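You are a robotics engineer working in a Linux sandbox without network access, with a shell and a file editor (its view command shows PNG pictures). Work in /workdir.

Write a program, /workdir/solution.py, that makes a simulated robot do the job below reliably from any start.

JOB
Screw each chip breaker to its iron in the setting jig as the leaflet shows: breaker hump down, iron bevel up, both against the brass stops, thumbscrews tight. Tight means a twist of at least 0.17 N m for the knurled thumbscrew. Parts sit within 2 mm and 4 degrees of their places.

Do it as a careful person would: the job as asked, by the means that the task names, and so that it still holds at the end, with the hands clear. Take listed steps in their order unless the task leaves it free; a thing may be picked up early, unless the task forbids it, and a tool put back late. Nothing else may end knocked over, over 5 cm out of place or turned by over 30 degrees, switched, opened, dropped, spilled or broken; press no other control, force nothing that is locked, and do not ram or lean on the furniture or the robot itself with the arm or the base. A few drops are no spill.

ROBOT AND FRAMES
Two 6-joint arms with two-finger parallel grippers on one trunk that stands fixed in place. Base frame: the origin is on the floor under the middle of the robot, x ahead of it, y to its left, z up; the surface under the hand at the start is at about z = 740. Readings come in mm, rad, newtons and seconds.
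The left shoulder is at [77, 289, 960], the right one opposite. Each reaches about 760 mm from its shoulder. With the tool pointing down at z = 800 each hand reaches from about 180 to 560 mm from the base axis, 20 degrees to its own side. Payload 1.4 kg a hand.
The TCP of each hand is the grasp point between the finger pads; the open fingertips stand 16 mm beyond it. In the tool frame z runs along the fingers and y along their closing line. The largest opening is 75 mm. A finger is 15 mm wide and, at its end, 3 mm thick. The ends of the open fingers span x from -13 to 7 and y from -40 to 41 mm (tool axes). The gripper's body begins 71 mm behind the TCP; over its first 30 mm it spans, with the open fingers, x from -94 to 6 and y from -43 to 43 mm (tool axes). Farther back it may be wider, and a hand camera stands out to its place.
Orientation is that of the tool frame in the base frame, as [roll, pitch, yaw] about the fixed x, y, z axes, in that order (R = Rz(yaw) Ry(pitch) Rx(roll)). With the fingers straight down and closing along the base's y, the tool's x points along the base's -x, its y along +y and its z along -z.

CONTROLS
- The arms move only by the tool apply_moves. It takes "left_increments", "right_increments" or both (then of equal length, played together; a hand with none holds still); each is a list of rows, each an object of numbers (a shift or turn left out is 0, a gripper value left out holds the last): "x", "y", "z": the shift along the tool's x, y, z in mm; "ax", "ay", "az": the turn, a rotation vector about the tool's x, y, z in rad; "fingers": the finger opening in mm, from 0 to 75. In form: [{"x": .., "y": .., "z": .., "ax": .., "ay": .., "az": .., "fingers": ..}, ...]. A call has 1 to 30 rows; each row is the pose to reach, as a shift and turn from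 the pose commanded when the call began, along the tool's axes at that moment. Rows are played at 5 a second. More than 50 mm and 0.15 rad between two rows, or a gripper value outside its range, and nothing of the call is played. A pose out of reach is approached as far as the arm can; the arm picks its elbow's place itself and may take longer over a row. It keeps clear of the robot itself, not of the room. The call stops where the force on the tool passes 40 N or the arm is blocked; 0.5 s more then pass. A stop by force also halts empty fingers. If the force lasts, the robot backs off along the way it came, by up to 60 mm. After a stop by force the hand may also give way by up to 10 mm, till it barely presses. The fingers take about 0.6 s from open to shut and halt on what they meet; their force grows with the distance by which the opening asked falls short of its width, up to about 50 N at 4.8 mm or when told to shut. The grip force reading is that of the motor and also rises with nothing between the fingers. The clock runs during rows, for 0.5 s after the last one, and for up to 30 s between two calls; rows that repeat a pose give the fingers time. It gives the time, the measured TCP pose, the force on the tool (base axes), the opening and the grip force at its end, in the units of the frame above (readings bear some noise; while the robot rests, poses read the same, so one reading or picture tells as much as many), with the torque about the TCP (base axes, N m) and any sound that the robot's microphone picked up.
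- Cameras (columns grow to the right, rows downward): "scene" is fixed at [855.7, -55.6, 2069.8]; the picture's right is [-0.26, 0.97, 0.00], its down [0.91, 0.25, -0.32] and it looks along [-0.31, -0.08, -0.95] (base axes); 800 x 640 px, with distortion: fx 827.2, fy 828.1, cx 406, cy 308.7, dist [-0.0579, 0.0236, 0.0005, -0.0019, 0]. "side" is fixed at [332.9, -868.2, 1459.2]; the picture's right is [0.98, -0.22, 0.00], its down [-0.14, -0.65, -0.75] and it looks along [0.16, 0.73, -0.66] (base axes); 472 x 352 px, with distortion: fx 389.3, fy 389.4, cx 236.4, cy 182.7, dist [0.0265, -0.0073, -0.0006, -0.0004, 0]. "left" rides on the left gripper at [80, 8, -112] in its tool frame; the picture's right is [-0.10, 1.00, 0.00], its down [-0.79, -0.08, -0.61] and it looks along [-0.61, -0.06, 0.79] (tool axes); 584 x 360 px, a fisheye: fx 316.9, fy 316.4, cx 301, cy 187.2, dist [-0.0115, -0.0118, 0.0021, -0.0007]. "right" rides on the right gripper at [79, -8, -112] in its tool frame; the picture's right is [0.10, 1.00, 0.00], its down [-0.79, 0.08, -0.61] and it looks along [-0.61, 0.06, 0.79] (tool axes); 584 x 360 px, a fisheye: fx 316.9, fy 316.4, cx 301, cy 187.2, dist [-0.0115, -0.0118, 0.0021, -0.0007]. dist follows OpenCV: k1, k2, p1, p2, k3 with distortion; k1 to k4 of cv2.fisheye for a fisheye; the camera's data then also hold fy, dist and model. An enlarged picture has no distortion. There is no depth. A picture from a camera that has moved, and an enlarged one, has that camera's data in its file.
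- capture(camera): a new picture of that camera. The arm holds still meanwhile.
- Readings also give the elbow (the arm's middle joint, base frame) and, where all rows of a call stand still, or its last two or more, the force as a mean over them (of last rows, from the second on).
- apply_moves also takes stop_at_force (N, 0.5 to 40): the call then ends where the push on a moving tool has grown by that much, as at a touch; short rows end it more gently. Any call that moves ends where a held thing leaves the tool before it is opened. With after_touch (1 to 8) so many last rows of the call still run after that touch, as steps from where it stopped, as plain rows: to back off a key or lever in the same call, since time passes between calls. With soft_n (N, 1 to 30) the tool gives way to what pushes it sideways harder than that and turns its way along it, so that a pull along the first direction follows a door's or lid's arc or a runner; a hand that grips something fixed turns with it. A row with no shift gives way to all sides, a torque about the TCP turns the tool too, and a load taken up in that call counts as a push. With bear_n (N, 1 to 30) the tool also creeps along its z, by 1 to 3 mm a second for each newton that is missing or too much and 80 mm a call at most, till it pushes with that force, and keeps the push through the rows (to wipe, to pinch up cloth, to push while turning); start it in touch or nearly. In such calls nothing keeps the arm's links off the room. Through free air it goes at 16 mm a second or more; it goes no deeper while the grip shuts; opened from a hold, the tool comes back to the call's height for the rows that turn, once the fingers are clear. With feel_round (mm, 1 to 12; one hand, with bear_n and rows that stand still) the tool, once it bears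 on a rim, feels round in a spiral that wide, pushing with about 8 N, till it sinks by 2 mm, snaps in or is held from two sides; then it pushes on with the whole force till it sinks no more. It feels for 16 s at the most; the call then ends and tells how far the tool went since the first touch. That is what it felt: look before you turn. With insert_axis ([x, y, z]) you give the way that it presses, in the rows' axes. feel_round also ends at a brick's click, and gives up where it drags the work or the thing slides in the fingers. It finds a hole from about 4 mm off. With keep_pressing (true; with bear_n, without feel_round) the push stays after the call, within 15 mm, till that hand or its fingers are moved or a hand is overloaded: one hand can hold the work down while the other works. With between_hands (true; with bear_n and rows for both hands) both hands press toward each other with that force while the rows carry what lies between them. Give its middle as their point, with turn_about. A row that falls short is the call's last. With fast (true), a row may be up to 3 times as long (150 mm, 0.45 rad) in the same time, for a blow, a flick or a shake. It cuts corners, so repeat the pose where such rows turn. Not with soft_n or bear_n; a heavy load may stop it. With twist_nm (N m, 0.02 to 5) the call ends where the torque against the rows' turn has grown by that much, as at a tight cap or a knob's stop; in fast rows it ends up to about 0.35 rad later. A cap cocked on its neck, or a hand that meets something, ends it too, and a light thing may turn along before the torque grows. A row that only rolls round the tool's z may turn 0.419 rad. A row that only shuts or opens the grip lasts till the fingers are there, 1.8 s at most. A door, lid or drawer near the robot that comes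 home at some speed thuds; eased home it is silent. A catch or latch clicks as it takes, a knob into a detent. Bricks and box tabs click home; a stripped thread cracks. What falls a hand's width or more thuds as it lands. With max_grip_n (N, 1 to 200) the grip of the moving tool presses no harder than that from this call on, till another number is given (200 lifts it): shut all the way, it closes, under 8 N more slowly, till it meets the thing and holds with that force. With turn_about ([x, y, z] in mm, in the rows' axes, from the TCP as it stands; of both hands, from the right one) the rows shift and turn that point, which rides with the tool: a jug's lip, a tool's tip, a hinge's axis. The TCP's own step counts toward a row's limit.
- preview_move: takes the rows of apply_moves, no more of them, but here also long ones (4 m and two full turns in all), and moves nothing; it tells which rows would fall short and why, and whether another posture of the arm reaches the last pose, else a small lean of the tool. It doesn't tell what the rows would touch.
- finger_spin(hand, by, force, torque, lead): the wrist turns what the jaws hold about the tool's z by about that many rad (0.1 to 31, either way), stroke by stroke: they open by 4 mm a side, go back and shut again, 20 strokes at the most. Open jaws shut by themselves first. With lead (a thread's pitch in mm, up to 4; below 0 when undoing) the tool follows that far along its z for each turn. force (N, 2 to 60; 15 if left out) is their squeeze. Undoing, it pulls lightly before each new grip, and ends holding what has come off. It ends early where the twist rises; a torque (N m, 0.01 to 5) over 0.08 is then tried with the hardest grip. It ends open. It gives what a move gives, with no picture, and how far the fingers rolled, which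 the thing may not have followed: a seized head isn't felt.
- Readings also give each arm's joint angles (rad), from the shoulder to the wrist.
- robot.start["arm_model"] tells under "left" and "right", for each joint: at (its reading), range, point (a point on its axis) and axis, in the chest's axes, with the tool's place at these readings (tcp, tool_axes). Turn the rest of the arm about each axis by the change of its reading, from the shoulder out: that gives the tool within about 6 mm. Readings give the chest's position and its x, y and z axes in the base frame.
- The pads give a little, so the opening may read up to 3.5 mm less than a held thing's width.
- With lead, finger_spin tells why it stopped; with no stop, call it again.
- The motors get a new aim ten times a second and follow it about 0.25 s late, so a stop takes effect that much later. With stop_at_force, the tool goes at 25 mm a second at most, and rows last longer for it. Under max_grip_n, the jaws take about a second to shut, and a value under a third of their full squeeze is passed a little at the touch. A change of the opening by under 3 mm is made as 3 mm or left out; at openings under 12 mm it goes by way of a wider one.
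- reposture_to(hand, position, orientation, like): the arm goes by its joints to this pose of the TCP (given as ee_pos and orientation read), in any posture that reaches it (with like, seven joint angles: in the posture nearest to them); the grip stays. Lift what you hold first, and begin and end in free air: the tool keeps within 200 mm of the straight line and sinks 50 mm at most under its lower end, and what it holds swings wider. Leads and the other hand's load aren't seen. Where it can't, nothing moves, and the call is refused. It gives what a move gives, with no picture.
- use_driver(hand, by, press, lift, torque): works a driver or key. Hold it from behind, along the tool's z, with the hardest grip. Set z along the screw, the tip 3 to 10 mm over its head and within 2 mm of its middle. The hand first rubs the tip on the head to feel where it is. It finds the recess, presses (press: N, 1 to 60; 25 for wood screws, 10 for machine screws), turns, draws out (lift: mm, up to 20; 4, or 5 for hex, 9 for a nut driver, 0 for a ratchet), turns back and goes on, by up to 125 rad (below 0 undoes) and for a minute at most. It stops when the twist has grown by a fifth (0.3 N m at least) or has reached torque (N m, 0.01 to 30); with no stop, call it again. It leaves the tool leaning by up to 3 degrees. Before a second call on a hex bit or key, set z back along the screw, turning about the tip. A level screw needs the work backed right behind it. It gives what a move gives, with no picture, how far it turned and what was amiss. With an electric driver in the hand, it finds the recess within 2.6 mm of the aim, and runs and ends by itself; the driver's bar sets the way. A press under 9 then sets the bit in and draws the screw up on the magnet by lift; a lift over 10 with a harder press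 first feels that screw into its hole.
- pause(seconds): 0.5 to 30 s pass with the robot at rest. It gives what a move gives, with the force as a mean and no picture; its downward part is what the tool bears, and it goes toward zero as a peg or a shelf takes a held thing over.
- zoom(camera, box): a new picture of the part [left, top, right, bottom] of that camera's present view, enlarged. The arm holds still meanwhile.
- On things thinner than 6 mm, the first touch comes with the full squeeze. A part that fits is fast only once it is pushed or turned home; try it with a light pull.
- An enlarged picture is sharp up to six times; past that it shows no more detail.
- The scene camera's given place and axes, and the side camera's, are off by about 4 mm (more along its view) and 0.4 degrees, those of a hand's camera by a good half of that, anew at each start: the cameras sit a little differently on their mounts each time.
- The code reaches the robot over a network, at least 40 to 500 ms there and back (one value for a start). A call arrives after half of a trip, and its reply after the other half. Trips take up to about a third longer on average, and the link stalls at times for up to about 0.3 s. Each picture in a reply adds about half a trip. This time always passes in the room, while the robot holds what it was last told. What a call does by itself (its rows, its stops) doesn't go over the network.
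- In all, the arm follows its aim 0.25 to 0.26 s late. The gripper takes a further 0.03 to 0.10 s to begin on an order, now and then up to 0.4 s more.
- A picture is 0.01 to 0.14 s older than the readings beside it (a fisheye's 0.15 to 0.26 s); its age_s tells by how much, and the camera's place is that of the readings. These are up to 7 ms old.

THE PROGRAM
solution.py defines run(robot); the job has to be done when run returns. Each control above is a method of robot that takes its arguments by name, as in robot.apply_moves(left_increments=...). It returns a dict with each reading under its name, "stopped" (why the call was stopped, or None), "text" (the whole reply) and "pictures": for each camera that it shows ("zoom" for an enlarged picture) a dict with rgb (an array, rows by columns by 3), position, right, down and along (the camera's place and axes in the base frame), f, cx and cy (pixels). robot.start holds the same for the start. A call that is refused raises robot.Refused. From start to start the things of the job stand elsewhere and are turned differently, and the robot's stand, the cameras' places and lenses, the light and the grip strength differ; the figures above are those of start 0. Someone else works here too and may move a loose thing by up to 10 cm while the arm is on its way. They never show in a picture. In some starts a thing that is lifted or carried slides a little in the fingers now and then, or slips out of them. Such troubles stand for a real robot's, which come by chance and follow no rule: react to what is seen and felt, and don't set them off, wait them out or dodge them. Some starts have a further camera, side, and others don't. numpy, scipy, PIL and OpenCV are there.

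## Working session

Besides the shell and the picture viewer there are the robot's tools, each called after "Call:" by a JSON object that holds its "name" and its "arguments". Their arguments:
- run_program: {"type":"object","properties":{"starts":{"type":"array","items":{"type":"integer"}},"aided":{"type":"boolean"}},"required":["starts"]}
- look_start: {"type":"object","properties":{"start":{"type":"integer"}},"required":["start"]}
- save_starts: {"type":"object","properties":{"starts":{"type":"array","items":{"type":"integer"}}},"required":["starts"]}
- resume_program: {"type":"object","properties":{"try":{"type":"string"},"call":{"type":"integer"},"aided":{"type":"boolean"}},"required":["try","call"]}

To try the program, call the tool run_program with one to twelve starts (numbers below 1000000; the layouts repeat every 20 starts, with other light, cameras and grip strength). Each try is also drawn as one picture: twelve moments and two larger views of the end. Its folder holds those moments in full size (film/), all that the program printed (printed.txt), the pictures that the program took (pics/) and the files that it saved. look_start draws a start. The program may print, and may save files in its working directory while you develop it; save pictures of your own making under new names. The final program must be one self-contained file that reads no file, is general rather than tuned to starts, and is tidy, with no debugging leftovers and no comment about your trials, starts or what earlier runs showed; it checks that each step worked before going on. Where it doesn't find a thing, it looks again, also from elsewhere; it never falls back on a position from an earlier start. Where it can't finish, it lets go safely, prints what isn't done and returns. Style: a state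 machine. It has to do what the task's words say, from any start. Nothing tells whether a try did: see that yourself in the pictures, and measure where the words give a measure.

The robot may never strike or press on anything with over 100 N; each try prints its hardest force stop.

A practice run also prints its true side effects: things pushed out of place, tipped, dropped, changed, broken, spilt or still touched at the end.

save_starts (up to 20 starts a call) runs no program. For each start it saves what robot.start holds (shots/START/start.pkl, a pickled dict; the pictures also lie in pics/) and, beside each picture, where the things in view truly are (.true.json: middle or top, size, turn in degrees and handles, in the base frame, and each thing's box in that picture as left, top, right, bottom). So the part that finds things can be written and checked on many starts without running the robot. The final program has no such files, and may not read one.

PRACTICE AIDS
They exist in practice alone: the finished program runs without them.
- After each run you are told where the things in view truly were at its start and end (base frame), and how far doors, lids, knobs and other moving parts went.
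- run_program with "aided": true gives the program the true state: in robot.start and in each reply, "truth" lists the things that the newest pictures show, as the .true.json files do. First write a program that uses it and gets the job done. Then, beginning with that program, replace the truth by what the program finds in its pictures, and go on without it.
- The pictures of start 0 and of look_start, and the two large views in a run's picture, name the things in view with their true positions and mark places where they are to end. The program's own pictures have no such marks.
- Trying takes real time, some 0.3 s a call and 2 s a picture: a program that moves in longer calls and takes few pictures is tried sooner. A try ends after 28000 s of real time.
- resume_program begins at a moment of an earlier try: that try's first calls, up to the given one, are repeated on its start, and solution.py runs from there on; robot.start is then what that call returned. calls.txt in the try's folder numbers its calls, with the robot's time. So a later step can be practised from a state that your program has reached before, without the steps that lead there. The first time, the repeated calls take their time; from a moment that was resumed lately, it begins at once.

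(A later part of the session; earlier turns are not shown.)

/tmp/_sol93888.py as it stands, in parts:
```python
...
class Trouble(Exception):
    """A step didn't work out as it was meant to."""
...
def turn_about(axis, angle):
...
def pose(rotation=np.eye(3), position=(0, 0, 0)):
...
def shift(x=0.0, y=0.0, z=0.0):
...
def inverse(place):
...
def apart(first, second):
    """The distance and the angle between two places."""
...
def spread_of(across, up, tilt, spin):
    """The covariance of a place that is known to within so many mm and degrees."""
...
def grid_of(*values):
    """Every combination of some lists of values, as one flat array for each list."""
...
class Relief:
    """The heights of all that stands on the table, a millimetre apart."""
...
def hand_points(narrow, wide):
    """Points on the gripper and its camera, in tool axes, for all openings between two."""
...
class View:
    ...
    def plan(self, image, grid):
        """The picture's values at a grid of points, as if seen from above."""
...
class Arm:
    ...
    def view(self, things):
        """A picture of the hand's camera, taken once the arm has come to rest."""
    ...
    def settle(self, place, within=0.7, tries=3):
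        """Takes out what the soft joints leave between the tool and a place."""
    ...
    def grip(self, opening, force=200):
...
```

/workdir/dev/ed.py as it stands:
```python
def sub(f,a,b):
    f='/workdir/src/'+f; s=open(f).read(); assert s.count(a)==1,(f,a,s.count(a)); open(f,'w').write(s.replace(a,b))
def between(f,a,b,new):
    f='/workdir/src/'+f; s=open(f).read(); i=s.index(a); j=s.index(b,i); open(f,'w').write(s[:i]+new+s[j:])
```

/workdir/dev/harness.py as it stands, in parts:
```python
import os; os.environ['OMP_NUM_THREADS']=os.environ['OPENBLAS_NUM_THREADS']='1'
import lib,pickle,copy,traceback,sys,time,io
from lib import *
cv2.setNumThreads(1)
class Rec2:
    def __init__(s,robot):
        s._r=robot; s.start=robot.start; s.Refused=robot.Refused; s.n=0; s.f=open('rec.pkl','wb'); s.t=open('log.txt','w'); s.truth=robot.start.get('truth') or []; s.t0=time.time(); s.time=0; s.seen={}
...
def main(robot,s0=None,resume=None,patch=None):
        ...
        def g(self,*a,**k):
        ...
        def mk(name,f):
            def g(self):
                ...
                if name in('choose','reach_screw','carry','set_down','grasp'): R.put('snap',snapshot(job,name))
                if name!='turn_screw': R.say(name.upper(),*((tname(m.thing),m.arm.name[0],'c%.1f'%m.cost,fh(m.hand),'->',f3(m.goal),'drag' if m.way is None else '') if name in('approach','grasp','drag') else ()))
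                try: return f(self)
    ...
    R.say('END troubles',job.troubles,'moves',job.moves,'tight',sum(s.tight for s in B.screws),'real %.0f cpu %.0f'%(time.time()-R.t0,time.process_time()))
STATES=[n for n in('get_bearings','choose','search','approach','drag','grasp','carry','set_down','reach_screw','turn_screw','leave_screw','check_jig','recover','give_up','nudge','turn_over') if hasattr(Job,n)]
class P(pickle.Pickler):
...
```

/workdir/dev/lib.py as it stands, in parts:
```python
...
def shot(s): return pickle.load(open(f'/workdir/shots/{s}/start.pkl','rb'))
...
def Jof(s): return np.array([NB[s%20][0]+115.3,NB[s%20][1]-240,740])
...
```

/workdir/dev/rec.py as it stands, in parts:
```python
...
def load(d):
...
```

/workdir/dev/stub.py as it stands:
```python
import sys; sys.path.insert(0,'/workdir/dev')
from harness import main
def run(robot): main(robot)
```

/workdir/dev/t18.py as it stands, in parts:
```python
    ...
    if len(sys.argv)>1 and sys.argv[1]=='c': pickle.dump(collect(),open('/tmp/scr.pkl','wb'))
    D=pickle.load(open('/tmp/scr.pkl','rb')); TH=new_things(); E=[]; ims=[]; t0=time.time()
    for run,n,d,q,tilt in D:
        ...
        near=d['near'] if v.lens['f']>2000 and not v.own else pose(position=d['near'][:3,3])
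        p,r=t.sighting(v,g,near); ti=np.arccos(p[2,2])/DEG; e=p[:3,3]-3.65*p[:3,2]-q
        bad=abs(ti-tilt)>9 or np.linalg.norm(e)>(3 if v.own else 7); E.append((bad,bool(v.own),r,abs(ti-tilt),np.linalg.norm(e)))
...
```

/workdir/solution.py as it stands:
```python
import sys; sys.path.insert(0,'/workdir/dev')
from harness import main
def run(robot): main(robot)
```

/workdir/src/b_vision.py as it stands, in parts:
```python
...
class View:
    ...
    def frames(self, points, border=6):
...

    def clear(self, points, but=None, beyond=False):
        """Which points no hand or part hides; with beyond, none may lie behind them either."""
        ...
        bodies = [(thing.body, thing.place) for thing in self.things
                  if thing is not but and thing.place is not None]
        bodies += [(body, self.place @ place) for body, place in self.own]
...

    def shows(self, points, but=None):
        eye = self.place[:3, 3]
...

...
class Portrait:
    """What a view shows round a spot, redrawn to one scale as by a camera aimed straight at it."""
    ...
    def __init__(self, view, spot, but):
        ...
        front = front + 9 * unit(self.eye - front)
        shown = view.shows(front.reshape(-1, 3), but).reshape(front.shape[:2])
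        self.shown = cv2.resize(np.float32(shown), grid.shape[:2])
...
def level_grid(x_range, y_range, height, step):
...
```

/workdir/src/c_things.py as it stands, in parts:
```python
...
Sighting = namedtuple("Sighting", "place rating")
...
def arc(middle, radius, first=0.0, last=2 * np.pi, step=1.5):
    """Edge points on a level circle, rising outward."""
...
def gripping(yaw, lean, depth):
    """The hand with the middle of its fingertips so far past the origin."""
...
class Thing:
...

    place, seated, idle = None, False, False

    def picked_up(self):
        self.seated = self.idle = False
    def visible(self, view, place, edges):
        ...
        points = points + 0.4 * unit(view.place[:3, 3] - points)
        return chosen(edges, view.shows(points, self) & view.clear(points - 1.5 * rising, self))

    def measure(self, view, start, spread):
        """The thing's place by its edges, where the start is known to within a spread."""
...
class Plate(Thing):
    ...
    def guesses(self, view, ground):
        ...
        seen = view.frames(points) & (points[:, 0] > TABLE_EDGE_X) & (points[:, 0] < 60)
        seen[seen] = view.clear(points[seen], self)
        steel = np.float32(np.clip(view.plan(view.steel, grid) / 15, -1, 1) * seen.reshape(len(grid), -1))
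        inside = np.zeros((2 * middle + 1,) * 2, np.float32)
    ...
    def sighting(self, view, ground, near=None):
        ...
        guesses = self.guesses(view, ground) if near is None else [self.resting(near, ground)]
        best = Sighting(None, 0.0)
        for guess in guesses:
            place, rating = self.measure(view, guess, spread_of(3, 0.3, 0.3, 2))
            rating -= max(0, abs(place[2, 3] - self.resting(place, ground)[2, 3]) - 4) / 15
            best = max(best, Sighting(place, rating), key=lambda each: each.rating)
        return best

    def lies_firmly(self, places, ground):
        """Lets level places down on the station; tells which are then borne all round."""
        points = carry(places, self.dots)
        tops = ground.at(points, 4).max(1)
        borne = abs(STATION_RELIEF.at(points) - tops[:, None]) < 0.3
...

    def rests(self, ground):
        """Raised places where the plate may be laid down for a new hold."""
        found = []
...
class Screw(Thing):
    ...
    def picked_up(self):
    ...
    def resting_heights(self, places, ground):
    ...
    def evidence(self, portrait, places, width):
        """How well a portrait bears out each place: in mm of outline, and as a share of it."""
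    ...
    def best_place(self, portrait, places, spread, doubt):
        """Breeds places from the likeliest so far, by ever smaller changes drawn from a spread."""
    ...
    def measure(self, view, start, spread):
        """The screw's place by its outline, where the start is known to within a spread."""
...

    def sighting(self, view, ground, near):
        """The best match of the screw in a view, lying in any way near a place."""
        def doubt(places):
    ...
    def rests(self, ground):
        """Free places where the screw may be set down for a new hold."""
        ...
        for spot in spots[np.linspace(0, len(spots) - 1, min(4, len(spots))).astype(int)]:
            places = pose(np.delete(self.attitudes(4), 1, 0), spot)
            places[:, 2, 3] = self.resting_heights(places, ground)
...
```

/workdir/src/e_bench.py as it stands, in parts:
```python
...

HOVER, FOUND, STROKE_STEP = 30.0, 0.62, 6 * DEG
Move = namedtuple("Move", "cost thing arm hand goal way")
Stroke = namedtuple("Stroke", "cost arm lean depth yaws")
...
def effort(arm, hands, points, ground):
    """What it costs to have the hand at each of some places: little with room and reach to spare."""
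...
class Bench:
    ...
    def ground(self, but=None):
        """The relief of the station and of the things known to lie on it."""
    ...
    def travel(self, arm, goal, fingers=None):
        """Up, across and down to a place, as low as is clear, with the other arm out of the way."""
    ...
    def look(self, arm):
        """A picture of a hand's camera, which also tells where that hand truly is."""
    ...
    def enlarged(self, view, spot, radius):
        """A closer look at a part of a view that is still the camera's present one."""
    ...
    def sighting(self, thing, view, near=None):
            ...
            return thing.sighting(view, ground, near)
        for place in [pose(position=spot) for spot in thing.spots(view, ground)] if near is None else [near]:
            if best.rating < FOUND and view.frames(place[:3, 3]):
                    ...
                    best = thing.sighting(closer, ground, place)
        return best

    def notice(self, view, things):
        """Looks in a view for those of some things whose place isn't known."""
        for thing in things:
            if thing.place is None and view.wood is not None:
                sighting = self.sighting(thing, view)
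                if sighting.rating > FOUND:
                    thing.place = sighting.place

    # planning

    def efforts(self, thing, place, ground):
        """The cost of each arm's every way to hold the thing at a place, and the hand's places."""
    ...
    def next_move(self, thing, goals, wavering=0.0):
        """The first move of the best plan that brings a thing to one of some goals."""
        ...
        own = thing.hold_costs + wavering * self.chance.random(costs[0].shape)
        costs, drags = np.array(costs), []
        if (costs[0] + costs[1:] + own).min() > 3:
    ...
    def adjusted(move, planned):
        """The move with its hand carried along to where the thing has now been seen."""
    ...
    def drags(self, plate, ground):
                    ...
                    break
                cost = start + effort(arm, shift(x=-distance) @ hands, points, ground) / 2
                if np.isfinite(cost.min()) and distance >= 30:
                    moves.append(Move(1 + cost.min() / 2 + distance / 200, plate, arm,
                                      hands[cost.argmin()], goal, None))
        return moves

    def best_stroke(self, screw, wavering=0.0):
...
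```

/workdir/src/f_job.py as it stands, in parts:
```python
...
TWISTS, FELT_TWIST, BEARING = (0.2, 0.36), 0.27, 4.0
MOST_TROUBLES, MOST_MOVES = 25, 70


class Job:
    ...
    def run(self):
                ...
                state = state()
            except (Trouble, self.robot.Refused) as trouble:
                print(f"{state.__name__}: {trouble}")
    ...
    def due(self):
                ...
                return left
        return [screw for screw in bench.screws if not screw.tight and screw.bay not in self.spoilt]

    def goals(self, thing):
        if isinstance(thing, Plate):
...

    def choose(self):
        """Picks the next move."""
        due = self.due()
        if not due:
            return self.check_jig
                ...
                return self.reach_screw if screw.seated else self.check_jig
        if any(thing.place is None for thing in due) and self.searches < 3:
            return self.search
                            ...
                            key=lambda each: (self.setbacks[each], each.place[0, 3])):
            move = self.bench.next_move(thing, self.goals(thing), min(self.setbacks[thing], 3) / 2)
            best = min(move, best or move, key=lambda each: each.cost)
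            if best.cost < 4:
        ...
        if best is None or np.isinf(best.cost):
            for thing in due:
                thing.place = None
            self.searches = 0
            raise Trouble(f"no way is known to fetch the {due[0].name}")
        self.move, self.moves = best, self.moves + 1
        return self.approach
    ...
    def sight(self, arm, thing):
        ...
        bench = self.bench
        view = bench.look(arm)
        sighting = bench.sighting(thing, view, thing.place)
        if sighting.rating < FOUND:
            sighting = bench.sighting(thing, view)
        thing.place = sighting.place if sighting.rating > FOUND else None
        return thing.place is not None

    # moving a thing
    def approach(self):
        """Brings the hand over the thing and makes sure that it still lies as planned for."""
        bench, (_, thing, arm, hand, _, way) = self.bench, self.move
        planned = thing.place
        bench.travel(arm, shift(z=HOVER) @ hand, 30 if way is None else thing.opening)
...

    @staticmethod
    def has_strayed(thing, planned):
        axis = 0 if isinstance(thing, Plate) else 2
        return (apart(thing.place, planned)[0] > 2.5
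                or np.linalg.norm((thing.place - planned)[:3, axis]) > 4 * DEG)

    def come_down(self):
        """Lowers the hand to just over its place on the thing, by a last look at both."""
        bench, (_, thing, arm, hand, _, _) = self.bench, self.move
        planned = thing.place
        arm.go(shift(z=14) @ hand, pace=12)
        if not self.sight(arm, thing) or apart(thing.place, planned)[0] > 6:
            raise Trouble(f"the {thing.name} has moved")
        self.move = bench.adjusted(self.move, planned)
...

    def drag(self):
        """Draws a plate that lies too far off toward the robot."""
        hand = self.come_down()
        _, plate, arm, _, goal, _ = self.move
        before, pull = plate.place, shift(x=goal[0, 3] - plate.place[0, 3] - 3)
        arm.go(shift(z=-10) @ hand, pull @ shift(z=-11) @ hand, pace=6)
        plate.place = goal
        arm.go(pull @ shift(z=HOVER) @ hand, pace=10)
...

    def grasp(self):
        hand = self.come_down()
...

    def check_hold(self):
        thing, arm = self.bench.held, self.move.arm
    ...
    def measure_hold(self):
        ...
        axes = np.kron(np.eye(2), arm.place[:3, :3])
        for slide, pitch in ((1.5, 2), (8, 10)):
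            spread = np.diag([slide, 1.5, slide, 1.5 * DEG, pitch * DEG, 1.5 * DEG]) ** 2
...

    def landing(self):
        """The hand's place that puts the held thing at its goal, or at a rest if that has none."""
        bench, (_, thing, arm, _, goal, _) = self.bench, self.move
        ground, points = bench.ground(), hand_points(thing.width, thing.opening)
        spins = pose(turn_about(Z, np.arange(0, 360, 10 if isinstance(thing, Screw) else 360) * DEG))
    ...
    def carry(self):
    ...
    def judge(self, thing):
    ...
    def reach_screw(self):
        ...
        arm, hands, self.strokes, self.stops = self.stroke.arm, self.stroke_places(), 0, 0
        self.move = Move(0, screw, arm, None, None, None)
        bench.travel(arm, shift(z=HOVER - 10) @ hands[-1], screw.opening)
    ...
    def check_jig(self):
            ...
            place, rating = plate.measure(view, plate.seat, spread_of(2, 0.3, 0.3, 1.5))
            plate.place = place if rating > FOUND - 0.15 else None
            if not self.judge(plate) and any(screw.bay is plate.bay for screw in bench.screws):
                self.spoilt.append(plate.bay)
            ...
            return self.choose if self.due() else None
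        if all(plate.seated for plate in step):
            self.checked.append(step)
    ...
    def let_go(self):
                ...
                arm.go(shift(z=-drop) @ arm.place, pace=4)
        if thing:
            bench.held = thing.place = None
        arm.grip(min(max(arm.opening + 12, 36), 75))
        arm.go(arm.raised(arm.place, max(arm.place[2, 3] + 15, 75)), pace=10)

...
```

```bash
cd /workdir; cp -r src old/src_ctx5; cd dev; cat > /tmp/e1.py <<'EOF'
from ed import *
# --- things remember where they were
sub('c_things.py','''    place, seated, idle = None, False, False

''','''    place, last_place, seated, idle = None, None, False, False

    def lose(self):
        if self.place is not None:
            self.place, self.last_place = None, self.place

''')
sub('b_vision.py','''    def clear(self, points, but=None, beyond=False):''','''    def clear(self, points, but=(), beyond=False):''')
sub('b_vision.py','''if thing is not but and thing.place is not None]''','''if thing not in but and thing.place is not None]''')
sub('b_vision.py','''    def shows(self, points, but=None):''','''    def shows(self, points, but=()):''')
sub('c_things.py','''view.shows(points, self) & view.clear(points - 1.5 * rising, self))''','''view.shows(points, [self]) & view.clear(points - 1.5 * rising, [self]))''')
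sub('b_vision.py','''view.shows(front.reshape(-1, 3), but)''','''view.shows(front.reshape(-1, 3), [but])''')
sub('c_things.py','''        seen[seen] = view.clear(points[seen], self)
''','''        below = [each for each in view.things if self.is_iron and each.seated and each.bay is self.bay]
        seen[seen] = view.clear(points[seen], [self, *below], beyond=True)
''')
sub('e_bench.py','''        for thing in things:
            if thing.place is None and view.wood is not None:
                sighting = self.sighting(thing, view)
                if sighting.rating > FOUND:
                    thing.place = sighting.place
''','''        for thing in things:
            for near in (None,) if thing.last_place is None else (thing.last_place, None):
                if thing.place is None and view.wood is not None:
                    sighting = self.sighting(thing, view, near)
                    if sighting.rating > FOUND:
                        thing.place = sighting.place
''')
sub('f_job.py','''        view = bench.look(arm)
        sighting = bench.sighting(thing, view, thing.place)
        if sighting.rating < FOUND:
            sighting = bench.sighting(thing, view)
        thing.place = sighting.place if sighting.rating > FOUND else None
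        return thing.place is not None
''','''        view = bench.look(arm)
        thing.lose()
        bench.notice(view, [thing])
        if thing.place is not None and apart(thing.place, thing.last_place)[0] > FARTHEST_STRAY:
            thing.place = None
        return thing.place is not None
''')
sub('f_job.py','''MOST_TROUBLES, MOST_MOVES = 25, 70
''','''FARTHEST_STRAY, WRIST_LAG = 220.0, 22.0
MOST_TROUBLES, MOST_MOVES, MOST_SETBACKS = 25, 70, 10
''')
between('f_job.py','''        for slide, pitch in ((1.5, 2), (8, 10)):''','''    def landing''','''        best = Sighting(None, 0.0)
        for slide, pitch in ((1.5, 2), (8, 10)):
            if best.rating < thing.PLAIN_RATING:
                spread = np.diag([slide, 1.5, slide, 1.5 * DEG, pitch * DEG, 1.5 * DEG]) ** 2
                sighting = thing.measure(view, thing.place, axes @ spread @ axes.T)
                best = sighting if sighting.rating > best.rating + 0.05 else best
        if best.rating < thing.PLAIN_RATING - 0.3:
            raise Trouble(f"the {thing.name} can't be made out in the fingers")
        thing.place, bench.in_hand = best.place, inverse(arm.place) @ best.place

''')
sub('f_job.py','''thing.PLAIN_RATING:''','''PLAIN:''')
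sub('f_job.py','''thing.PLAIN_RATING - 0.3:''','''FAINT:''')
sub('e_bench.py','''HOVER, FOUND, STROKE_STEP = 30.0, 0.62, 6 * DEG
''','''HOVER, STROKE_STEP = 30.0, 6 * DEG
FAINT, FOUND, PLAIN = 0.45, 0.62, 0.78
''')
sub('f_job.py','''            plate.place = place if rating > FOUND - 0.15 else None
''','''            plate.lose()
            if rating > FAINT:
                plate.place = place
''')
sub('f_job.py','''        if thing:
            bench.held = thing.place = None
''','''        if thing:
            bench.held = None
            thing.lose()
''')
# --- come down
between('f_job.py','''        bench, (_, thing, arm, hand, _, _) = self.bench, self.move
        planned = thing.place
        arm.go(shift(z=14) @ hand, pace=12)''','''    def drag(self)''','''        thing, arm = self.move.thing, self.move.arm
        for _ in range(3):
            planned = thing.place
            arm.go(shift(z=14) @ self.move.hand, pace=12)
            if not self.sight(arm, thing) or apart(thing.place, planned)[0] > 12:
                break
            self.move = self.bench.adjusted(self.move, planned)
            if apart(thing.place, planned)[0] < 4:
                arm.settle(shift(z=14) @ self.move.hand)
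                return self.move.hand
        raise Trouble(f"the {thing.name} has moved")

''')
between('f_job.py','''        before, pull = plate.place,''','''        plate.place = goal''','''        before, pull = plate.place, shift(x=goal[0, 3] - plate.place[0, 3] - WRIST_LAG)
        press = shift(z=-np.interp(np.arccos(-hand[2, 2]), (10 * DEG, 42 * DEG), (12, 26)))
        arm.go(press @ hand, pull @ press @ hand, pace=6)
''')
sub('e_bench.py','''                cost = start + effort(arm, shift(x=-distance) @ hands, points, ground) / 2''','''                cost = start + effort(arm, shift(x=-distance - WRIST_LAG) @ hands, points, ground) / 2''')
sub('f_job.py','''FARTHEST_STRAY, WRIST_LAG = 220.0, 22.0''','''FARTHEST_STRAY = 220.0''')
sub('e_bench.py','''HOVER, STROKE_STEP = 30.0, 6 * DEG''','''HOVER, WRIST_LAG, STROKE_STEP = 30.0, 20.0, 6 * DEG''')
# --- giving up on one thing
sub('f_job.py','''            for thing in due:
                thing.place = None
            self.searches = 0
''','''            for thing in due:
                thing.lose()
                self.setbacks[thing] += 3
            self.searches = 0
''')
sub('f_job.py','''        return [screw for screw in bench.screws if not screw.tight and screw.bay not in self.spoilt]
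''','''        return [screw for screw in bench.screws if not screw.tight and screw.bay not in self.spoilt
                and self.setbacks[screw] < MOST_SETBACKS and self.goals(screw)]
''')
sub('f_job.py','''        """Picks the next move."""
        due = self.due()
''','''        """Picks the next move. A bay is left alone once a plate has had too many setbacks."""
        self.spoilt += [plate.bay for plate in self.bench.breakers + self.bench.irons
                        if self.setbacks[plate] >= MOST_SETBACKS and not plate.seated]
        due = self.due()
''')
sub('f_job.py','''        if all(plate.seated for plate in step):''','''        if all(plate.seated or plate.bay in self.spoilt for plate in step):''')
sub('f_job.py','''self.searches < 3:''','''self.searches < 2:''')
sub('f_job.py','''except (Trouble, self.robot.Refused) as trouble:''','''except (Trouble, self.robot.Refused, ValueError) as trouble:''')
# --- screws in holes
between('e_bench.py','''        for place in [pose(position=spot) for spot in thing.spots''','''        return best

    def notice''','''        holes = [self.hole(iron.bay) for iron in self.irons if iron.seated]
        for place in [pose(position=spot) for spot in thing.spots(view, ground)] if near is None else [near]:
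            if best.rating < FOUND and view.frames(place[:3, 3]):
                best = thing.sighting(self.enlarged(view, place[:3, 3], 30), ground, place, holes)
''')
between('c_things.py','''    def sighting(self, view, ground, near):
        """The best match of the screw''','''    def rests(self, ground):
        """Free places where the screw''','''    def sighting(self, view, ground, near, holes=()):
        """The best match of the screw near a place: lying in any way, or standing in a hole."""
        around = ground.at(near[:3, 3] + arc(0 * Z, self.RADIUS).points)
        strictness = 1.0 if np.ptp(around) < 2 else ST

        def doubt(places):
            tilts = np.arccos(places[:, 2, 2].clip(-1, 1))
            odd = abs(tilts[:, None] - self.TILTS).min(1) / (2.5 * DEG)
            afloat = places[:, 2, 3] - self.resting_heights(places, ground)
            return strictness * np.log(1 + odd ** 2) + AF * np.log(1 + afloat ** 2)

        portrait = Portrait(view, near[:3, 3], self)
        spots = near[:3, 3] + level_grid((-8, 9), (-8, 9), 0.0, 2.0).reshape(-1, 3) @ portrait.axes
        attitudes = np.r_[self.attitudes(16), near[None, :3, :3],
                          turn_about(Z, np.arange(8) * np.pi / 4) @ turn_about(Y, 22 * DEG)]
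        places = pose(attitudes[:, None], spots).reshape(-1, 4, 4)
        rays = places[:, :3, 3] - portrait.eye
        rise = self.resting_heights(places, ground) - places[:, 2, 3]
        places[:, :3, 3] += rays * (rise / rays[:, 2])[:, None]
        kinds = np.digitize(places[:, 2, 2], (0.8, 0.99))
        along = np.r_[3 * portrait.axes[2], 0, 0, 0]
        spread = spread_of(1.2, 1.0, 5, 10) + np.outer(along, along)
        lying = [self.best_place(portrait, places[kinds == kind], spread, doubt) for kind in range(3)]
        standing = [self.measure(view, shift(z=-1.5) @ hole, spread_of(1, 1.5, 3, 1))
                    for hole in holes if apart(hole, near)[0] < 12]
        places = np.array([each.place for each in lying + standing])
        doubts = np.r_[doubt(places[:3]), [-BON] * len(standing)]
        return (lying + standing)[np.argmax(self.evidence(portrait, places, 0.45)[0] - doubts)]

''')
sub('c_things.py','''LOOSE = ''','''ST, AF, BON = 0.5, 1.5, 1.0
LOOSE = ''')
EOF
python3 /tmp/e1.py 2>&1 | tail -3; cp /tmp/e1.py . 2>/dev/null; python3 e1.py 2>&1 | tail -3; rm e1.py; diff <(cat ../old/src_ctx5/*.py) <(cat ../src/*.py) | grep -c '^[<>]'
```

```text
  File "/tmp/e1.py", line 1, in <module>
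    from ed import *
ModuleNotFoundError: No module named 'ed'
139
```

```bash
cd /workdir/dev; python3 - <<'EOF'
s=open('t18.py').read()
s=s.replace("p,r=t.sighting(v,g,near);","holes=[shift(-75.4,b.y,38.0) for b,i in zip(BAYS[::-1],TH[:3]) if i.place is not None and apart(i.place,i.seat)[0]<1]; p,r=t.sighting(v,g,near,holes);")
s=s.replace("    D=pickle.load(","    import lib\n    for a in sys.argv[1:]:\n        if '=' in a: exec(a,lib.__dict__)\n    Q='q' in sys.argv\n    D=pickle.load(")
s=s.replace("        if bad:\n","        if bad and not Q:\n")
open('t18.py','w').write(s)
EOF
(python3 t18.py q ST=1.0 & python3 t18.py q ST=0.2; wait); (python3 t18.py q ST=0.5 AF=0.7 & python3 t18.py; wait)
```

```text
106 bad hand 8.0 of 82 scene 0.0 rating pct [0.73 0.78 0.84] [0.83 0.83 0.86] median tilt,pos [0.78 1.03] 22s
106 bad hand 8.0 of 82 scene 0.0 rating pct [0.73 0.78 0.84] [0.83 0.83 0.86] median tilt,pos [0.83 1.03] 23s
106 bad hand 9.0 of 82 scene 0.0 rating pct [0.74 0.78 0.84] [0.83 0.83 0.87] median tilt,pos [0.84 1.06] 23s
210 508 hand tilt 45/23 [1.6 1.  2.1] r0.83
3225 378 hand tilt 45/44 [0.9 2.8 0.9] r0.76
3225 488 hand tilt 46/23 [0.9 1.5 3. ] r0.86
3225 672 hand tilt 32/44 [-0.1 -3.   1.4] r0.85
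3232 515 hand tilt 0/0 [ 0.8 -3.  -0.9] r0.79
3232 519 hand tilt 2/0 [ 1.4 -3.6 -0.8] r0.79
3232 644 hand tilt 2/0 [-0.2 -7.5  1.4] r0.84
106 bad hand 7.0 of 82 scene 0.0 rating pct [0.73 0.78 0.84] [0.83 0.83 0.86] median tilt,pos [0.74 1.02] 23s
```

```bash
cd /workdir/dev; cat > e1.py <<'EOF'
from ed import *
sub('c_things.py','''ST, AF, BON = 0.5, 1.5, 1.0
''','')
sub('c_things.py','''        around = ground.at(near[:3, 3] + arc(0 * Z, self.RADIUS).points)
        strictness = 1.0 if np.ptp(around) < 2 else ST

''','')
sub('c_things.py','strictness * np.log(1 + odd ** 2) + AF * np','0.6 * np.log(1 + odd ** 2) + 1.5 * np')
sub('c_things.py','[-BON]','[-1.0]')
EOF
python3 e1.py; python3 t18.py q; cat > build <<'EOF'
#!/bin/bash
# build: single file;  build dev: stub
cd /workdir
if [ "$1" = dev ]; then cp dev/stub.py solution.py; else cat src/[a-z]_*.py > solution.py; python3 -m py_compile solution.py; python3 -m pyflakes solution.py 2>/dev/null; rm -rf __pycache__; wc -l solution.py; fi
EOF
chmod +x build; ./build
```

```text
106 bad hand 12.0 of 82 scene 0.0 rating pct [0.73 0.79 0.84] [0.82 0.83 0.86] median tilt,pos [0.93 1.05] 20s
1898 solution.py
```

```bash
cd /workdir/dev; python3 t18.py
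```

```text
210 508 hand tilt 45/23 [1.5 1.  2.4] r0.84
213 522 hand tilt 21/44 [-5.8 -0.5  1.1] r0.73
233 755 hand tilt 29/44 [-0.7 -2.8  1.4] r0.86
233 759 hand tilt 34/44 [-0.2 -2.5  1.6] r0.88
3225 374 hand tilt 31/44 [-1.1  3.2  1.3] r0.79
3225 378 hand tilt 45/44 [0.9 2.8 1. ] r0.76
3225 488 hand tilt 46/23 [1.1 1.6 3.2] r0.86
3225 672 hand tilt 33/44 [ 0.  -2.7  1.5] r0.86
3225 676 hand tilt 35/44 [ 0.2 -2.6  1.3] r0.87
3232 515 hand tilt 1/0 [ 0.9 -3.  -0.8] r0.79
3232 519 hand tilt 1/0 [ 1.3 -3.6 -0.9] r0.79
3232 644 hand tilt 3/0 [ 1.1 -9.1  3. ] r0.82
106 bad hand 12.0 of 82 scene 0.0 rating pct [0.73 0.79 0.84] [0.82 0.83 0.86] median tilt,pos [0.93 1.05] 22s
```

```bash
cd /workdir/dev; cat > e1.py <<'EOF'
from ed import *
sub('c_things.py','''        def doubt(places):
            tilts''','''        on_flat = np.ptp(ground.at(near[:3, 3] + arc(0 * Z, self.RADIUS).points)) < 2

        def doubt(places):
            tilts''')
sub('c_things.py','0.6 * np.log(1 + odd ** 2) + 1.5 * np','(1.5 if on_flat else 0.6) * np.log(1 + odd ** 2) + 1.5 * np')
EOF
python3 e1.py; python3 t18.py; ./build
```

```text
210 508 hand tilt 45/23 [1.5 1.  2.4] r0.84
213 554 hand tilt 44/44 [-2.  -2.   1.1] r0.86
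3225 488 hand tilt 46/23 [1.1 1.6 3.2] r0.86
3225 672 hand tilt 34/44 [-0.1 -2.6  1.4] r0.87
3232 515 hand tilt 0/0 [ 0.7 -2.9 -1. ] r0.79
3232 519 hand tilt 1/0 [ 1.1 -3.5 -1.1] r0.79
3232 644 hand tilt 1/0 [ 0.5 -8.3  2.4] r0.83
106 bad hand 7.0 of 82 scene 0.0 rating pct [0.73 0.78 0.84] [0.83 0.83 0.86] median tilt,pos [0.78 0.99] 24s
1900 solution.py
```

Call:
{"name": "run_program", "arguments": {"starts": [104,107]}}

```text
start 104: the program ran to its end; ended at 1514 s after 883 calls; force stops 0; side effects: none; picture: runs/033_start104/film.png
truly, at the start (base frame, mm): narrow chip breaker middle [560.0, 60.0, 756.0], turned -90.0 degrees; narrow plane iron middle [650.0, -450.0, 757.0], turned -90.0 degrees; medium chip breaker middle [650.0, 60.0, 756.0], turned -90.0 degrees; medium plane iron middle [472.0, -454.0, 757.0], turned -90.0 degrees; wide chip breaker middle [470.0, 60.0, 756.0], turned -90.0 degrees; wide plane iron middle [560.0, -450.0, 757.0], turned -90.0 degrees; knurled thumbscrew middle [381.0, -144.0, 748.0], turned -125.0 degrees; knurled thumbscrew middle [367.0, -233.0, 749.0], turned 56.0 degrees; knurled thumbscrew middle [383.0, -362.0, 749.0], turned 35.0 degrees; plane frog middle [445.0, 332.0, 752.0], turned -90.0 degrees; plane knob middle [560.0, 270.0, 774.0], turned -90.0 degrees; plane handle middle [560.0, 356.0, 805.0], turned -90.0 degrees; knurled handle bolt middle [660.0, 265.0, 812.0], turned -90.0 degrees; steel knob ring middle [435.0, 460.0, 744.0], turned -90.0 degrees
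truly, at the end (base frame, mm): narrow chip breaker middle [616.0, -100.0, 764.0], turned 180.0 degrees; narrow plane iron middle [596.0, -100.0, 768.0], turned -180.0 degrees; medium chip breaker middle [616.0, -180.0, 764.0], turned -180.0 degrees; medium plane iron middle [590.0, -180.0, 768.0], turned -180.0 degrees; wide chip breaker middle [616.0, -268.0, 764.0], turned 180.0 degrees; wide plane iron middle [586.0, -268.0, 768.0], turned 180.0 degrees; knurled thumbscrew middle [600.0, -100.0, 771.0], turned -46.0 degrees; knurled thumbscrew middle [435.0, -227.0, 748.0], turned -178.0 degrees; knurled thumbscrew middle [600.0, -180.0, 771.0], turned 127.0 degrees; steel knob ring middle [435.0, 460.0, 744.0], turned -90.0 degrees; plane frog middle [445.0, 332.0, 752.0], turned -90.0 degrees; plane handle middle [560.0, 356.0, 805.0], turned -90.0 degrees; grey plane body middle [560.0, 590.0, 776.0], turned -90.0 degrees; plane knob middle [560.0, 270.0, 774.0], turned -90.0 degrees
drag: the medium chip breaker didn't follow the fingers
drag: the medium chip breaker didn't follow the fingers
drag: the medium chip breaker didn't follow the fingers
drag: the medium chip breaker didn't follow the fingers
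carry: the right arm didn't get there: stopped in row 3 (right hand): the held thing left the tool; the commanded pose is now the measured one
carry: the right arm didn't get there: stopped in row 7 (right hand): the held thing left the tool; the commanded pose is now the measured one
choose: no way is known to fetch the thumbscrew
choose: no way is known to fetch the thumbscrew
choose: no way is known to fetch the thumbscrew
Not done: no thumbscrew is tight in the wide bay

start 107: the program ran to its end; ended at 1719 s after 1053 calls; force stops 0; side effects: none; picture: runs/033_start107/film.png
truly, at the start (base frame, mm): narrow chip breaker middle [510.0, 260.0, 756.0], turned -90.0 degrees; narrow plane iron middle [600.0, -250.0, 757.0], turned -90.0 degrees; medium chip breaker middle [600.0, 260.0, 756.0], turned -90.0 degrees; medium plane iron middle [420.0, -250.0, 757.0], turned -90.0 degrees; wide chip breaker middle [420.0, 260.0, 756.0], turned -90.0 degrees; wide plane iron middle [510.0, -250.0, 757.0], turned -90.0 degrees; knurled thumbscrew middle [348.0, 190.0, 749.0], turned 179.0 degrees; knurled thumbscrew middle [384.0, 131.0, 751.0], turned 94.0 degrees; knurled thumbscrew middle [362.0, -140.0, 749.0], turned 144.0 degrees; plane knob middle [510.0, 470.0, 774.0], turned -90.0 degrees; plane frog middle [395.0, 532.0, 752.0], turned -90.0 degrees; knurled handle bolt middle [610.0, 465.0, 812.0], turned -90.0 degrees; plane handle middle [510.0, 556.0, 805.0], turned -90.0 degrees; end rail middle [580.0, -595.0, 749.0], turned 1.0 degrees; end rail middle [580.0, -665.0, 749.0], turned -1.0 degrees
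truly, at the end (base frame, mm): narrow chip breaker middle [566.0, 100.0, 764.0], turned -180.0 degrees; narrow plane iron middle [546.0, 100.0, 768.0], turned -180.0 degrees; medium chip breaker middle [566.0, 20.0, 764.0], turned -180.0 degrees; medium plane iron middle [540.0, 20.0, 768.0], turned 180.0 degrees; wide chip breaker middle [566.0, -68.0, 764.0], turned -180.0 degrees; wide plane iron middle [536.0, -68.0, 768.0], turned -180.0 degrees; knurled thumbscrew middle [550.0, 100.0, 771.0], turned 132.0 degrees; knurled thumbscrew middle [550.0, 20.0, 771.0], turned 174.0 degrees; knurled thumbscrew middle [550.0, -68.0, 771.0], turned 115.0 degrees; plane frog middle [395.0, 532.0, 752.0], turned -90.0 degrees; plane handle middle [510.0, 556.0, 805.0], turned -90.0 degrees; plane knob middle [510.0, 470.0, 774.0], turned -90.0 degrees; steel knob ring middle [385.0, 660.0, 744.0], turned -90.0 degrees; knurled handle bolt middle [610.0, 465.0, 812.0], turned -90.0 degrees; end rail middle [580.0, -595.0, 749.0], turned 1.0 degrees
grasp: the right arm didn't get there: stopped in row 7 (right hand): the held thing left the tool; the commanded pose is now the measured one
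turn_screw: the thumbscrew isn't between the fingers
All three chip breakers are screwed on.
```

```bash
cd /workdir; ls runs/033_start104 runs/033_start104/film; ls runs/033_start104/pics | tail -12; tail -3 runs/033_start104/calls.txt | cut -c1-200; grep -n "left the tool" runs/033_start104/calls.txt | cut -c1-250
```

```text
runs/033_start104:
calls.txt
film
film.png
pics
printed.txt
solution.py

runs/033_start104/film:
00_0s.png
01_49s.png
02_122s.png
03_202s.png
04_293s.png
05_449s.png
06_690s.png
07_787s.png
08_936s.png
09_1156s.png
10_1511s.png
11_1514s.png
937_scene.json
937_scene.png
938_zoom.json
938_zoom.png
939_scene.json
939_scene.png
940_zoom.json
940_zoom.png
941_scene.json
941_scene.png
942_zoom.json
942_zoom.png
881 1512.2 s zoom
882 1513.4 s capture
883 1513.6 s zoom
```

```bash
cd /workdir/runs; for r in 033_start104 033_start107 032_start24 032_start25 032_start32 032_start37; do echo $r $(ls -l --time-style=+%H:%M:%S -tr $r/pics | sed -n '2p;$p' | awk '{print $6}') $(stat -c %y $r/solution.py | cut -c12-19) $(stat -c %y $r/printed.txt | cut -c12-19) pics $(ls $r/pics/*.png | wc -l); awk '{print $4}' $r/calls.txt | sort | uniq -c | tr '\n' ' '; echo; done; for r in 032_start24 032_start25 032_start32 032_start37; do ls -l --time-style=+%H:%M:%S -tr $r/im | sed -n '2p;$p' | awk '{print $6}' | tr '\n' ' '; echo; done; nproc; uptime
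```

```text
033_start104 00:00:00 00:00:00 21:40:53 22:10:47 pics 172
    601 apply_moves     127 capture     114 pause      41 zoom 
033_start107 00:00:00 00:00:00 21:40:54 22:18:42 pics 196
    742 apply_moves     124 capture     119 pause      68 zoom 
032_start24 00:00:00 00:00:00 20:21:46 21:26:55 pics 663
    976 apply_moves     655 capture     587 pause       4 zoom 
032_start25 00:00:00 00:00:00 20:21:46 20:40:03 pics 174
    520 apply_moves     110 capture     101 pause      60 zoom 
032_start32 00:00:00 00:00:00 20:21:47 20:41:21 pics 145
    575 apply_moves     108 capture     103 pause      33 zoom 
032_start37 00:00:00 00:00:00 20:21:45 20:46:13 pics 169
    717 apply_moves     135 capture     130 pause      30 zoom 
20:21:54 21:26:51 
20:21:53 20:40:03 
20:21:52 20:41:21 
20:21:50 20:46:13 
2
 22:19:59 up  6:03,  0 users,  load average: 0.01, 0.02, 0.06
```

View /workdir/runs/033_start104/pics/940_zoom.png

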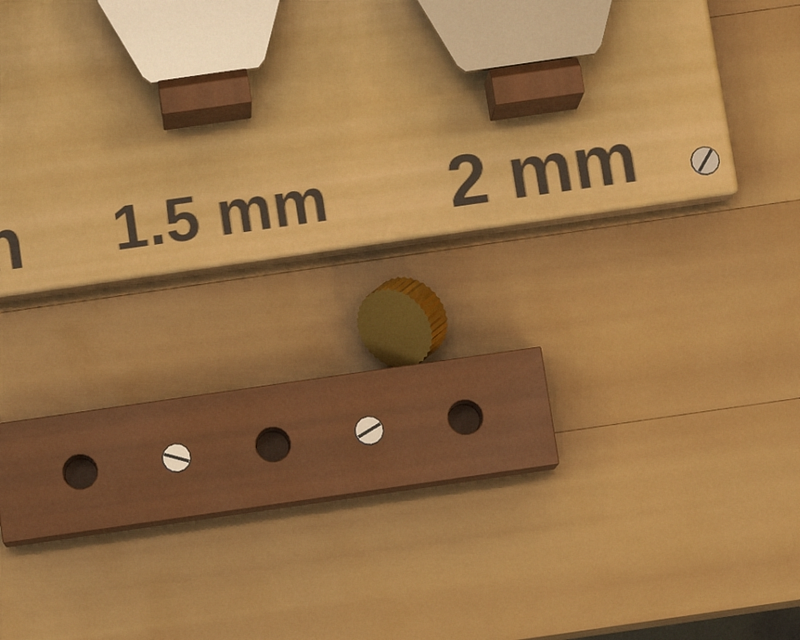

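```bash
cd /workdir/dev; grep -n "way" ../src/*.py | grep -v '"""' | cut -c1-150; cat > e1.py <<'EOF'
from ed import *
sub('e_bench.py','"cost thing arm hand goal way"','"cost thing arm hand goal how opening"')
between('e_bench.py','''        costs, drags = np.array(costs), []''','''    @staticmethod
    def adjusted''','''        costs, shifts = np.array(costs), []
        if (costs[0] + costs[1:] + own).min() > 3:
            shifts = (self.drags if isinstance(thing, Plate) else self.pinches)(thing, ground)
            places += thing.rests(ground) + [move.goal for move in shifts]
            costs = np.r_[costs, np.reshape([self.efforts(thing, place, ground)[0]
                                             for place in places[len(costs):]], (-1, *own.shape))]
        to_go = np.full(len(places), np.inf)
        for _ in range(3):
            to_go[1:1 + len(goals)] = 0
            ends = costs + to_go[:, None, None] + own
            ends[len(places) - len(shifts):] = np.inf
            to_go = 3 + (costs + ends.min(0)).min((1, 2))
        totals = costs[0] + ends[1:]
        goal, arm, way = np.unravel_index(totals.argmin(), totals.shape)
        moves = [Move(totals.min(), thing, self.arms[arm], hands[0][arm, way], places[goal + 1],
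                      "grasp", thing.opening)]
        moves += [move._replace(cost=move.cost + rest - 3)
                  for move, rest in zip(shifts, to_go[len(places) - len(shifts):])]
        return min(moves, key=lambda move: move.cost)

''')
sub('e_bench.py','''                                      hands[cost.argmin()], goal, None))
        return moves
''','''                                      hands[cost.argmin()], goal, "drag", 30))
        return moves

    def pinches(self, screw, ground):
        """Moves that take a screw out of a tight spot, held any way round, to a free one."""
        yaw, lean, rise, aside, off = grid_of(
            np.arange(-180, 180, 15) * DEG, np.arange(-20, 41, 10) * DEG, (4, 7, 10), (-4, 0, 4), (-3, 0, 3))
        corners = carry(screw.place, screw.corners)
        foot = np.r_[(corners.min(0) + corners.max(0))[:2] / 2, corners[:, 2].min()]
        hands = pose(position=foot + np.outer(rise, Z)) @ gripping(yaw, lean, 0) @ shift(aside, off)
        moves = []
        for arm, opening in product(self.arms, (30, 37)):
            cost = (effort(arm, hands, hand_points(screw.width, opening), ground)
                    + rise / 4 + abs(aside) / 5 + (abs(off) + 3) / (opening - 27))
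            cost += 0.5 * self.chance.random(len(hands))
            moves += [Move(5 + cost.min(), screw, arm, hands[cost.argmin()],
                           pose(position=spot - foot) @ screw.place, "pinch", opening)
                      for spot in screw.free_spots(ground) if np.isfinite(cost.min())]
        return moves
''')
between('c_things.py','''    def rests(self, ground):
        """Free places where the screw''','''            places = pose(np.delete''','''    @staticmethod
    def free_spots(ground):
        """A few spots of the bare table with room all round."""
        spots = level_grid((-315, -235), (-180, 181), 0.0, 15.0).reshape(-1, 3)
        spots = spots[ground.at(spots, 28) < 1]
        return spots[np.linspace(0, len(spots) - 1, min(4, len(spots))).astype(int)]

    def rests(self, ground):
        """Free places where the screw may be set down for a new hold."""
        found = [pose(position=hole + self.TIP * Z) for hole in HOLDER_HOLES
                 if ground.at(hole, 25) < HOLDER_TOP + 1]
        for spot in self.free_spots(ground):
''')
between('f_job.py','''        bench, (_, thing, arm, hand, _, way) = self.bench, self.move
''','''    @staticmethod
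    def has_strayed''','''        bench, move = self.bench, self.move
        thing, planned = move.thing, move.thing.place
        bench.travel(move.arm, shift(z=HOVER) @ move.hand, move.opening)
        if not self.sight(move.arm, thing):
            raise Trouble(f"the {thing.name} is no longer where it was")
        if self.judge(thing):
            return self.choose
        self.move = self.plan(thing) if self.has_strayed(thing, planned) else bench.adjusted(move, planned)
        if np.isinf(self.move.cost):
            return self.choose
        if ((self.move.arm, self.move.how, self.move.opening) != (move.arm, move.how, move.opening)
                or np.dot(apart(self.move.hand, move.hand), (1, 60)) > 20):
            self.moves += 1
            return self.approach if self.moves <= MOST_MOVES else self.give_up
        return {"grasp": self.grasp, "drag": self.drag, "pinch": self.pinch}[move.how]

''')
sub('f_job.py','''            move = self.bench.next_move(thing, self.goals(thing), min(self.setbacks[thing], 3) / 2)
''','''            move = self.plan(thing)
''')
sub('f_job.py','''    def choose(self):''','''    def plan(self, thing):
        """The next move for a thing. After setbacks, chance has a say, so that other ways get tried."""
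        return self.bench.next_move(thing, self.goals(thing), min(self.setbacks[thing], 3) / 2)

    def choose(self):''')
sub('f_job.py','''        _, plate, arm, _, goal, _ = self.move
''','''        plate, arm, goal = self.move.thing, self.move.arm, self.move.goal
''')
between('f_job.py','''    def grasp(self):''','''    def check_hold''','''    def close_on(self):
        """Takes the thing between the fingers; tells the hand's place there."""
        hand = self.come_down()
        bench, thing, arm = self.bench, self.move.thing, self.move.arm
        if carry(hand, hand_points(thing.width, thing.width))[:, 2].min() < 1.5:
            arm.go(shift(z=-3) @ hand, pace=4)
        else:
            arm.go(hand, pace=4)
            arm.settle(hand, tries=2)
        arm.grip(0, thing.GRIP_FORCE)
        bench.held, bench.in_hand = thing, inverse(arm.place) @ thing.place
        bench.in_hand[1, 3] = 0
        thing.picked_up()
        return hand

    def pinch(self):
        """Takes a screw out of a tight spot and lets it lie in the open."""
        bench, arm, hand = self.bench, self.move.arm, self.close_on()
        if not 4 < arm.opening < 28:
            raise Trouble("the thumbscrew isn't in the fingers")
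        arm.go(shift(z=HOVER) @ hand, pace=7)
        bench.travel(arm, shift(z=15) @ self.landing())
        bench.look(arm)
        self.let_go()
        return self.choose

    def grasp(self):
        hand = self.close_on()
        self.check_hold()
        self.move.arm.go(shift(z=HOVER - 5) @ hand, pace=7)
        self.measure_hold()
        return self.carry

''')
sub('f_job.py','''        bench, (_, thing, arm, _, goal, _) = self.bench, self.move
''','''        bench, thing, arm, goal = self.bench, self.move.thing, self.move.arm, self.move.goal
''')
sub('f_job.py','Move(0, screw, arm, None, None, None)','Move(0, screw, arm, None, None, "turn", screw.opening)')
EOF
python3 e1.py; sed -i "s/'drag' if m.way is None else ''/m.how/; s/if name in('approach','grasp','drag')/if name in('approach','grasp','drag','pinch')/; s/'give_up','nudge'/'give_up','pinch'/" harness.py; sed -i "s/in('GRASP','DRAG')/in('GRASP','DRAG','PINCH')/; s/{'D' if w\[0\]=='DRAG' else ''}/{w[0][0] if w[0]!='GRASP' else ''}/" sm; cat t17.py | head -30
```

```text
../src/a_geometry.py:101:    Lean points the fingers away from the camera's side.
../src/b_vision.py:252:    sway = np.linalg.svd(np.einsum("ni,nij->nj", across, slopes) @ root)[1] / np.sqrt(len(few))
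../src/b_vision.py:253:    tries = int(np.clip(np.prod(np.maximum(2.5 * sway, 1)), 50, 25000))
../src/b_vision.py:255:    soft = blurred(sight.channel, np.clip(sway[0] / 7, 1.5, 3.0))
../src/c_things.py:41:    Its holds are places of the hand in its own frame, a row for each way to hold it.
../src/d_arm.py:116:    def leeway(self, read):
../src/d_arm.py:121:        return np.minimum(self.leeway(self.as_read(place, 1)), 2 * deck_room(self.station @ place))
../src/d_arm.py:166:        needed = min(8, *(self.leeway(end) - 1 for end in ends))
../src/d_arm.py:169:        route = max(routes, key=lambda route: min(self.leeway(route).min(), needed))
../src/d_arm.py:219:        if self.leeway(np.array(goals)).min() < 0:
../src/e_bench.py:6:Move = namedtuple("Move", "cost thing arm hand goal way")
../src/e_bench.py:80:                    and arm.leeway(route).min() > min(0, arm.leeway(arm.read))):
../src/e_bench.py:83:            raise Trouble(f"no clear way for the {arm.name} arm")
../src/e_bench.py:205:        goal, arm, way = np.unravel_index(totals.argmin(), totals.shape)
../src/e_bench.py:206:        moves = [Move(totals.min(), thing, self.arms[arm], hands[0][arm, way], places[goal + 1], way)]
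../src/f_job.py:35:    # finding the way about
../src/f_job.py:91:            raise Trouble(f"no way is known to fetch the {due[0].name}")
../src/f_job.py:120:        bench, (_, thing, arm, hand, _, way) = self.bench, self.move
../src/f_job.py:122:        bench.travel(arm, shift(z=HOVER) @ hand, 30 if way is None else thing.opening)
../src/f_job.py:131:        if (self.move.arm is not arm or (self.move.way is None) != (way is None)
../src/f_job.py:135:        return self.drag if way is None else self.grasp
from harness import *
class Rb: pass
for s in (0,4,17,7,3):
    r=Rb(); r.start=shot(s); job=Job(r); B=job.bench; B.station=pose(position=Jof(s))
    for a in B.arms: a.station=B.station
    for p in B.breakers+B.irons: p.place=p.seat
    for bay in BAYS:
        sc=B.screws[0]; sc.place=job.hole(bay); t=time.time(); k=B.best_stroke(sc)
        h=turning(sc.place[:3,3],k.yaws,k.lean,k.depth); P=posture(k.arm.station@h,k.arm.foot)
        print(s,bay.name,k.arm.name,'c%.1f lean%.0f yaws %.0f..%.0f head %.0f rows %.0f margin %.0f'%(k.cost,k.lean/DEG,k.yaws[0]/DEG,k.yaws[-1]/DEG,P.joints[0,0]/DEG,k.arm.rows_needed(k.arm.station@h,GENTLE_BEND).sum(),P.margin.min()),'%.1fs'%(time.time()-t))
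```

```bash
cd /workdir/dev; cat > t19.py <<'EOF'
# feasibility of fetching a dropped screw
from harness import *
class Rb: pass
s=int(sys.argv[1]); N=int(sys.argv[2])
r=Rb(); r.start=shot(s); job=Job(r); B=job.bench; B.station=pose(position=Jof(s))
for a in B.arms: a.station=B.station
for p in B.breakers+B.irons: p.place=p.seat; p.seated=True
sc=B.screws[0]; g=B.ground(but=sc); rng=np.random.default_rng(s); res=[]; t0=time.time()
while len(res)<N:
    x,y=rng.uniform(-300,-60),rng.uniform(-150,150)
    p=pose(turn_about(Z,rng.uniform(0,6.28))@turn_about(Y,rng.choice([44,44,44,180,90])*DEG),(x,y,0))
    h=g.at(carry(p,sc.corners))
    if np.ptp(h)>1 and not (np.median(h)>29 and (h>29).mean()>.7): continue
    p[2,3]=sc.resting_heights(p,g); sc.place=p
    m=job.plan(sc); res.append((x,y,p[2,3],np.arccos(p[2,2])/DEG,m.cost,m.how))
im=cv2.cvtColor(np.uint8(np.clip(60+g.heights*5,0,255)),cv2.COLOR_GRAY2BGR); im=cv2.resize(im,None,fx=2,fy=2)
for x,y,z,t,c,how in res:
    u=(np.array([x,y])-Relief.CORNER)*2; col=(0,0,255) if np.isinf(c) else (0,255,0) if how=='grasp' else (255,128,0)
    cv2.circle(im,(int(u[1]),int(u[0])),5,col,-1); cv2.putText(im,'%d'%t,(int(u[1])+5,int(u[0])),0,.35,col,1)
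cv2.imwrite(f'/workdir/v/m{s}.png',im[200:800,650:1350])
print(s,'inf',sum(np.isinf(r[4]) for r in res),'pinch',sum(r[5]=='pinch' for r in res),'of',N,'%.1fs each'%((time.time()-t0)/N))
EOF
(python3 t19.py 4 90 & python3 t19.py 3 90; wait) && python3 -c "
import cv2,numpy as np
cv2.imwrite('/workdir/v/s.png',np.hstack([cv2.imread('/workdir/v/m%d.png'%s) for s in (4,3)]))"
```

```text
/workdir/dev/t19.py:15: RuntimeWarning: invalid value encountered in arccos
  m=job.plan(sc); res.append((x,y,p[2,3],np.arccos(p[2,2])/DEG,m.cost,m.how))
/workdir/dev/t19.py:15: RuntimeWarning: invalid value encountered in arccos
  m=job.plan(sc); res.append((x,y,p[2,3],np.arccos(p[2,2])/DEG,m.cost,m.how))
Traceback (most recent call last):
  File "/workdir/dev/t19.py", line 19, in <module>
    cv2.circle(im,(int(u[1]),int(u[0])),5,col,-1); cv2.putText(im,'%d'%t,(int(u[1])+5,int(u[0])),0,.35,col,1)
                                                                  ~~~~^~
ValueError: cannot convert float NaN to integer
Traceback (most recent call last):
  File "/workdir/dev/t19.py", line 19, in <module>
    cv2.circle(im,(int(u[1]),int(u[0])),5,col,-1); cv2.putText(im,'%d'%t,(int(u[1])+5,int(u[0])),0,.35,col,1)
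                                                                  ~~~~^~
ValueError: cannot convert float NaN to integer
[ WARN:0@0.015] global loadsave.cpp:275 findDecoder imread_('/workdir/v/m4.png'): can't open/read file: check file path/integrity
[ WARN:0@0.015] global loadsave.cpp:275 findDecoder imread_('/workdir/v/m3.png'): can't open/read file: check file path/integrity
Traceback (most recent call last):
  File "<string>", line 3, in <module>
    cv2.imwrite('/workdir/v/s.png',np.hstack([cv2.imread('/workdir/v/m%d.png'%s) for s in (4,3)]))
    ~~~~~~~~~~~^^^^^^^^^^^^^^^^^^^^^^^^^^^^^^^^^^^^^^^^^^^^^^^^^^^^^^^^^^^^^^^^^^^^^^^^^^^^^^^^^^^
cv2.error: OpenCV(4.12.0) :-1: error: (-5:Bad argument) in function 'imwrite'
> Overload resolution failed:
>  - img data type = object is not supported
>  - Expected Ptr<cv::UMat> for argument 'img'
```

```bash
cd /workdir/dev; sed -i 's/np.arccos(p\[2,2\])/np.arccos(p[2,2].clip(-1,1))/' t19.py; (python3 t19.py 4 90 & python3 t19.py 3 90; wait) && python3 -c "
import cv2,numpy as np
cv2.imwrite('/workdir/v/s.png',np.hstack([cv2.imread('/workdir/v/m%d.png'%s) for s in (4,3)]))"
```

```text
4 inf 18 pinch 7 of 90 0.7s each
3 inf 21 pinch 12 of 90 1.2s each
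```

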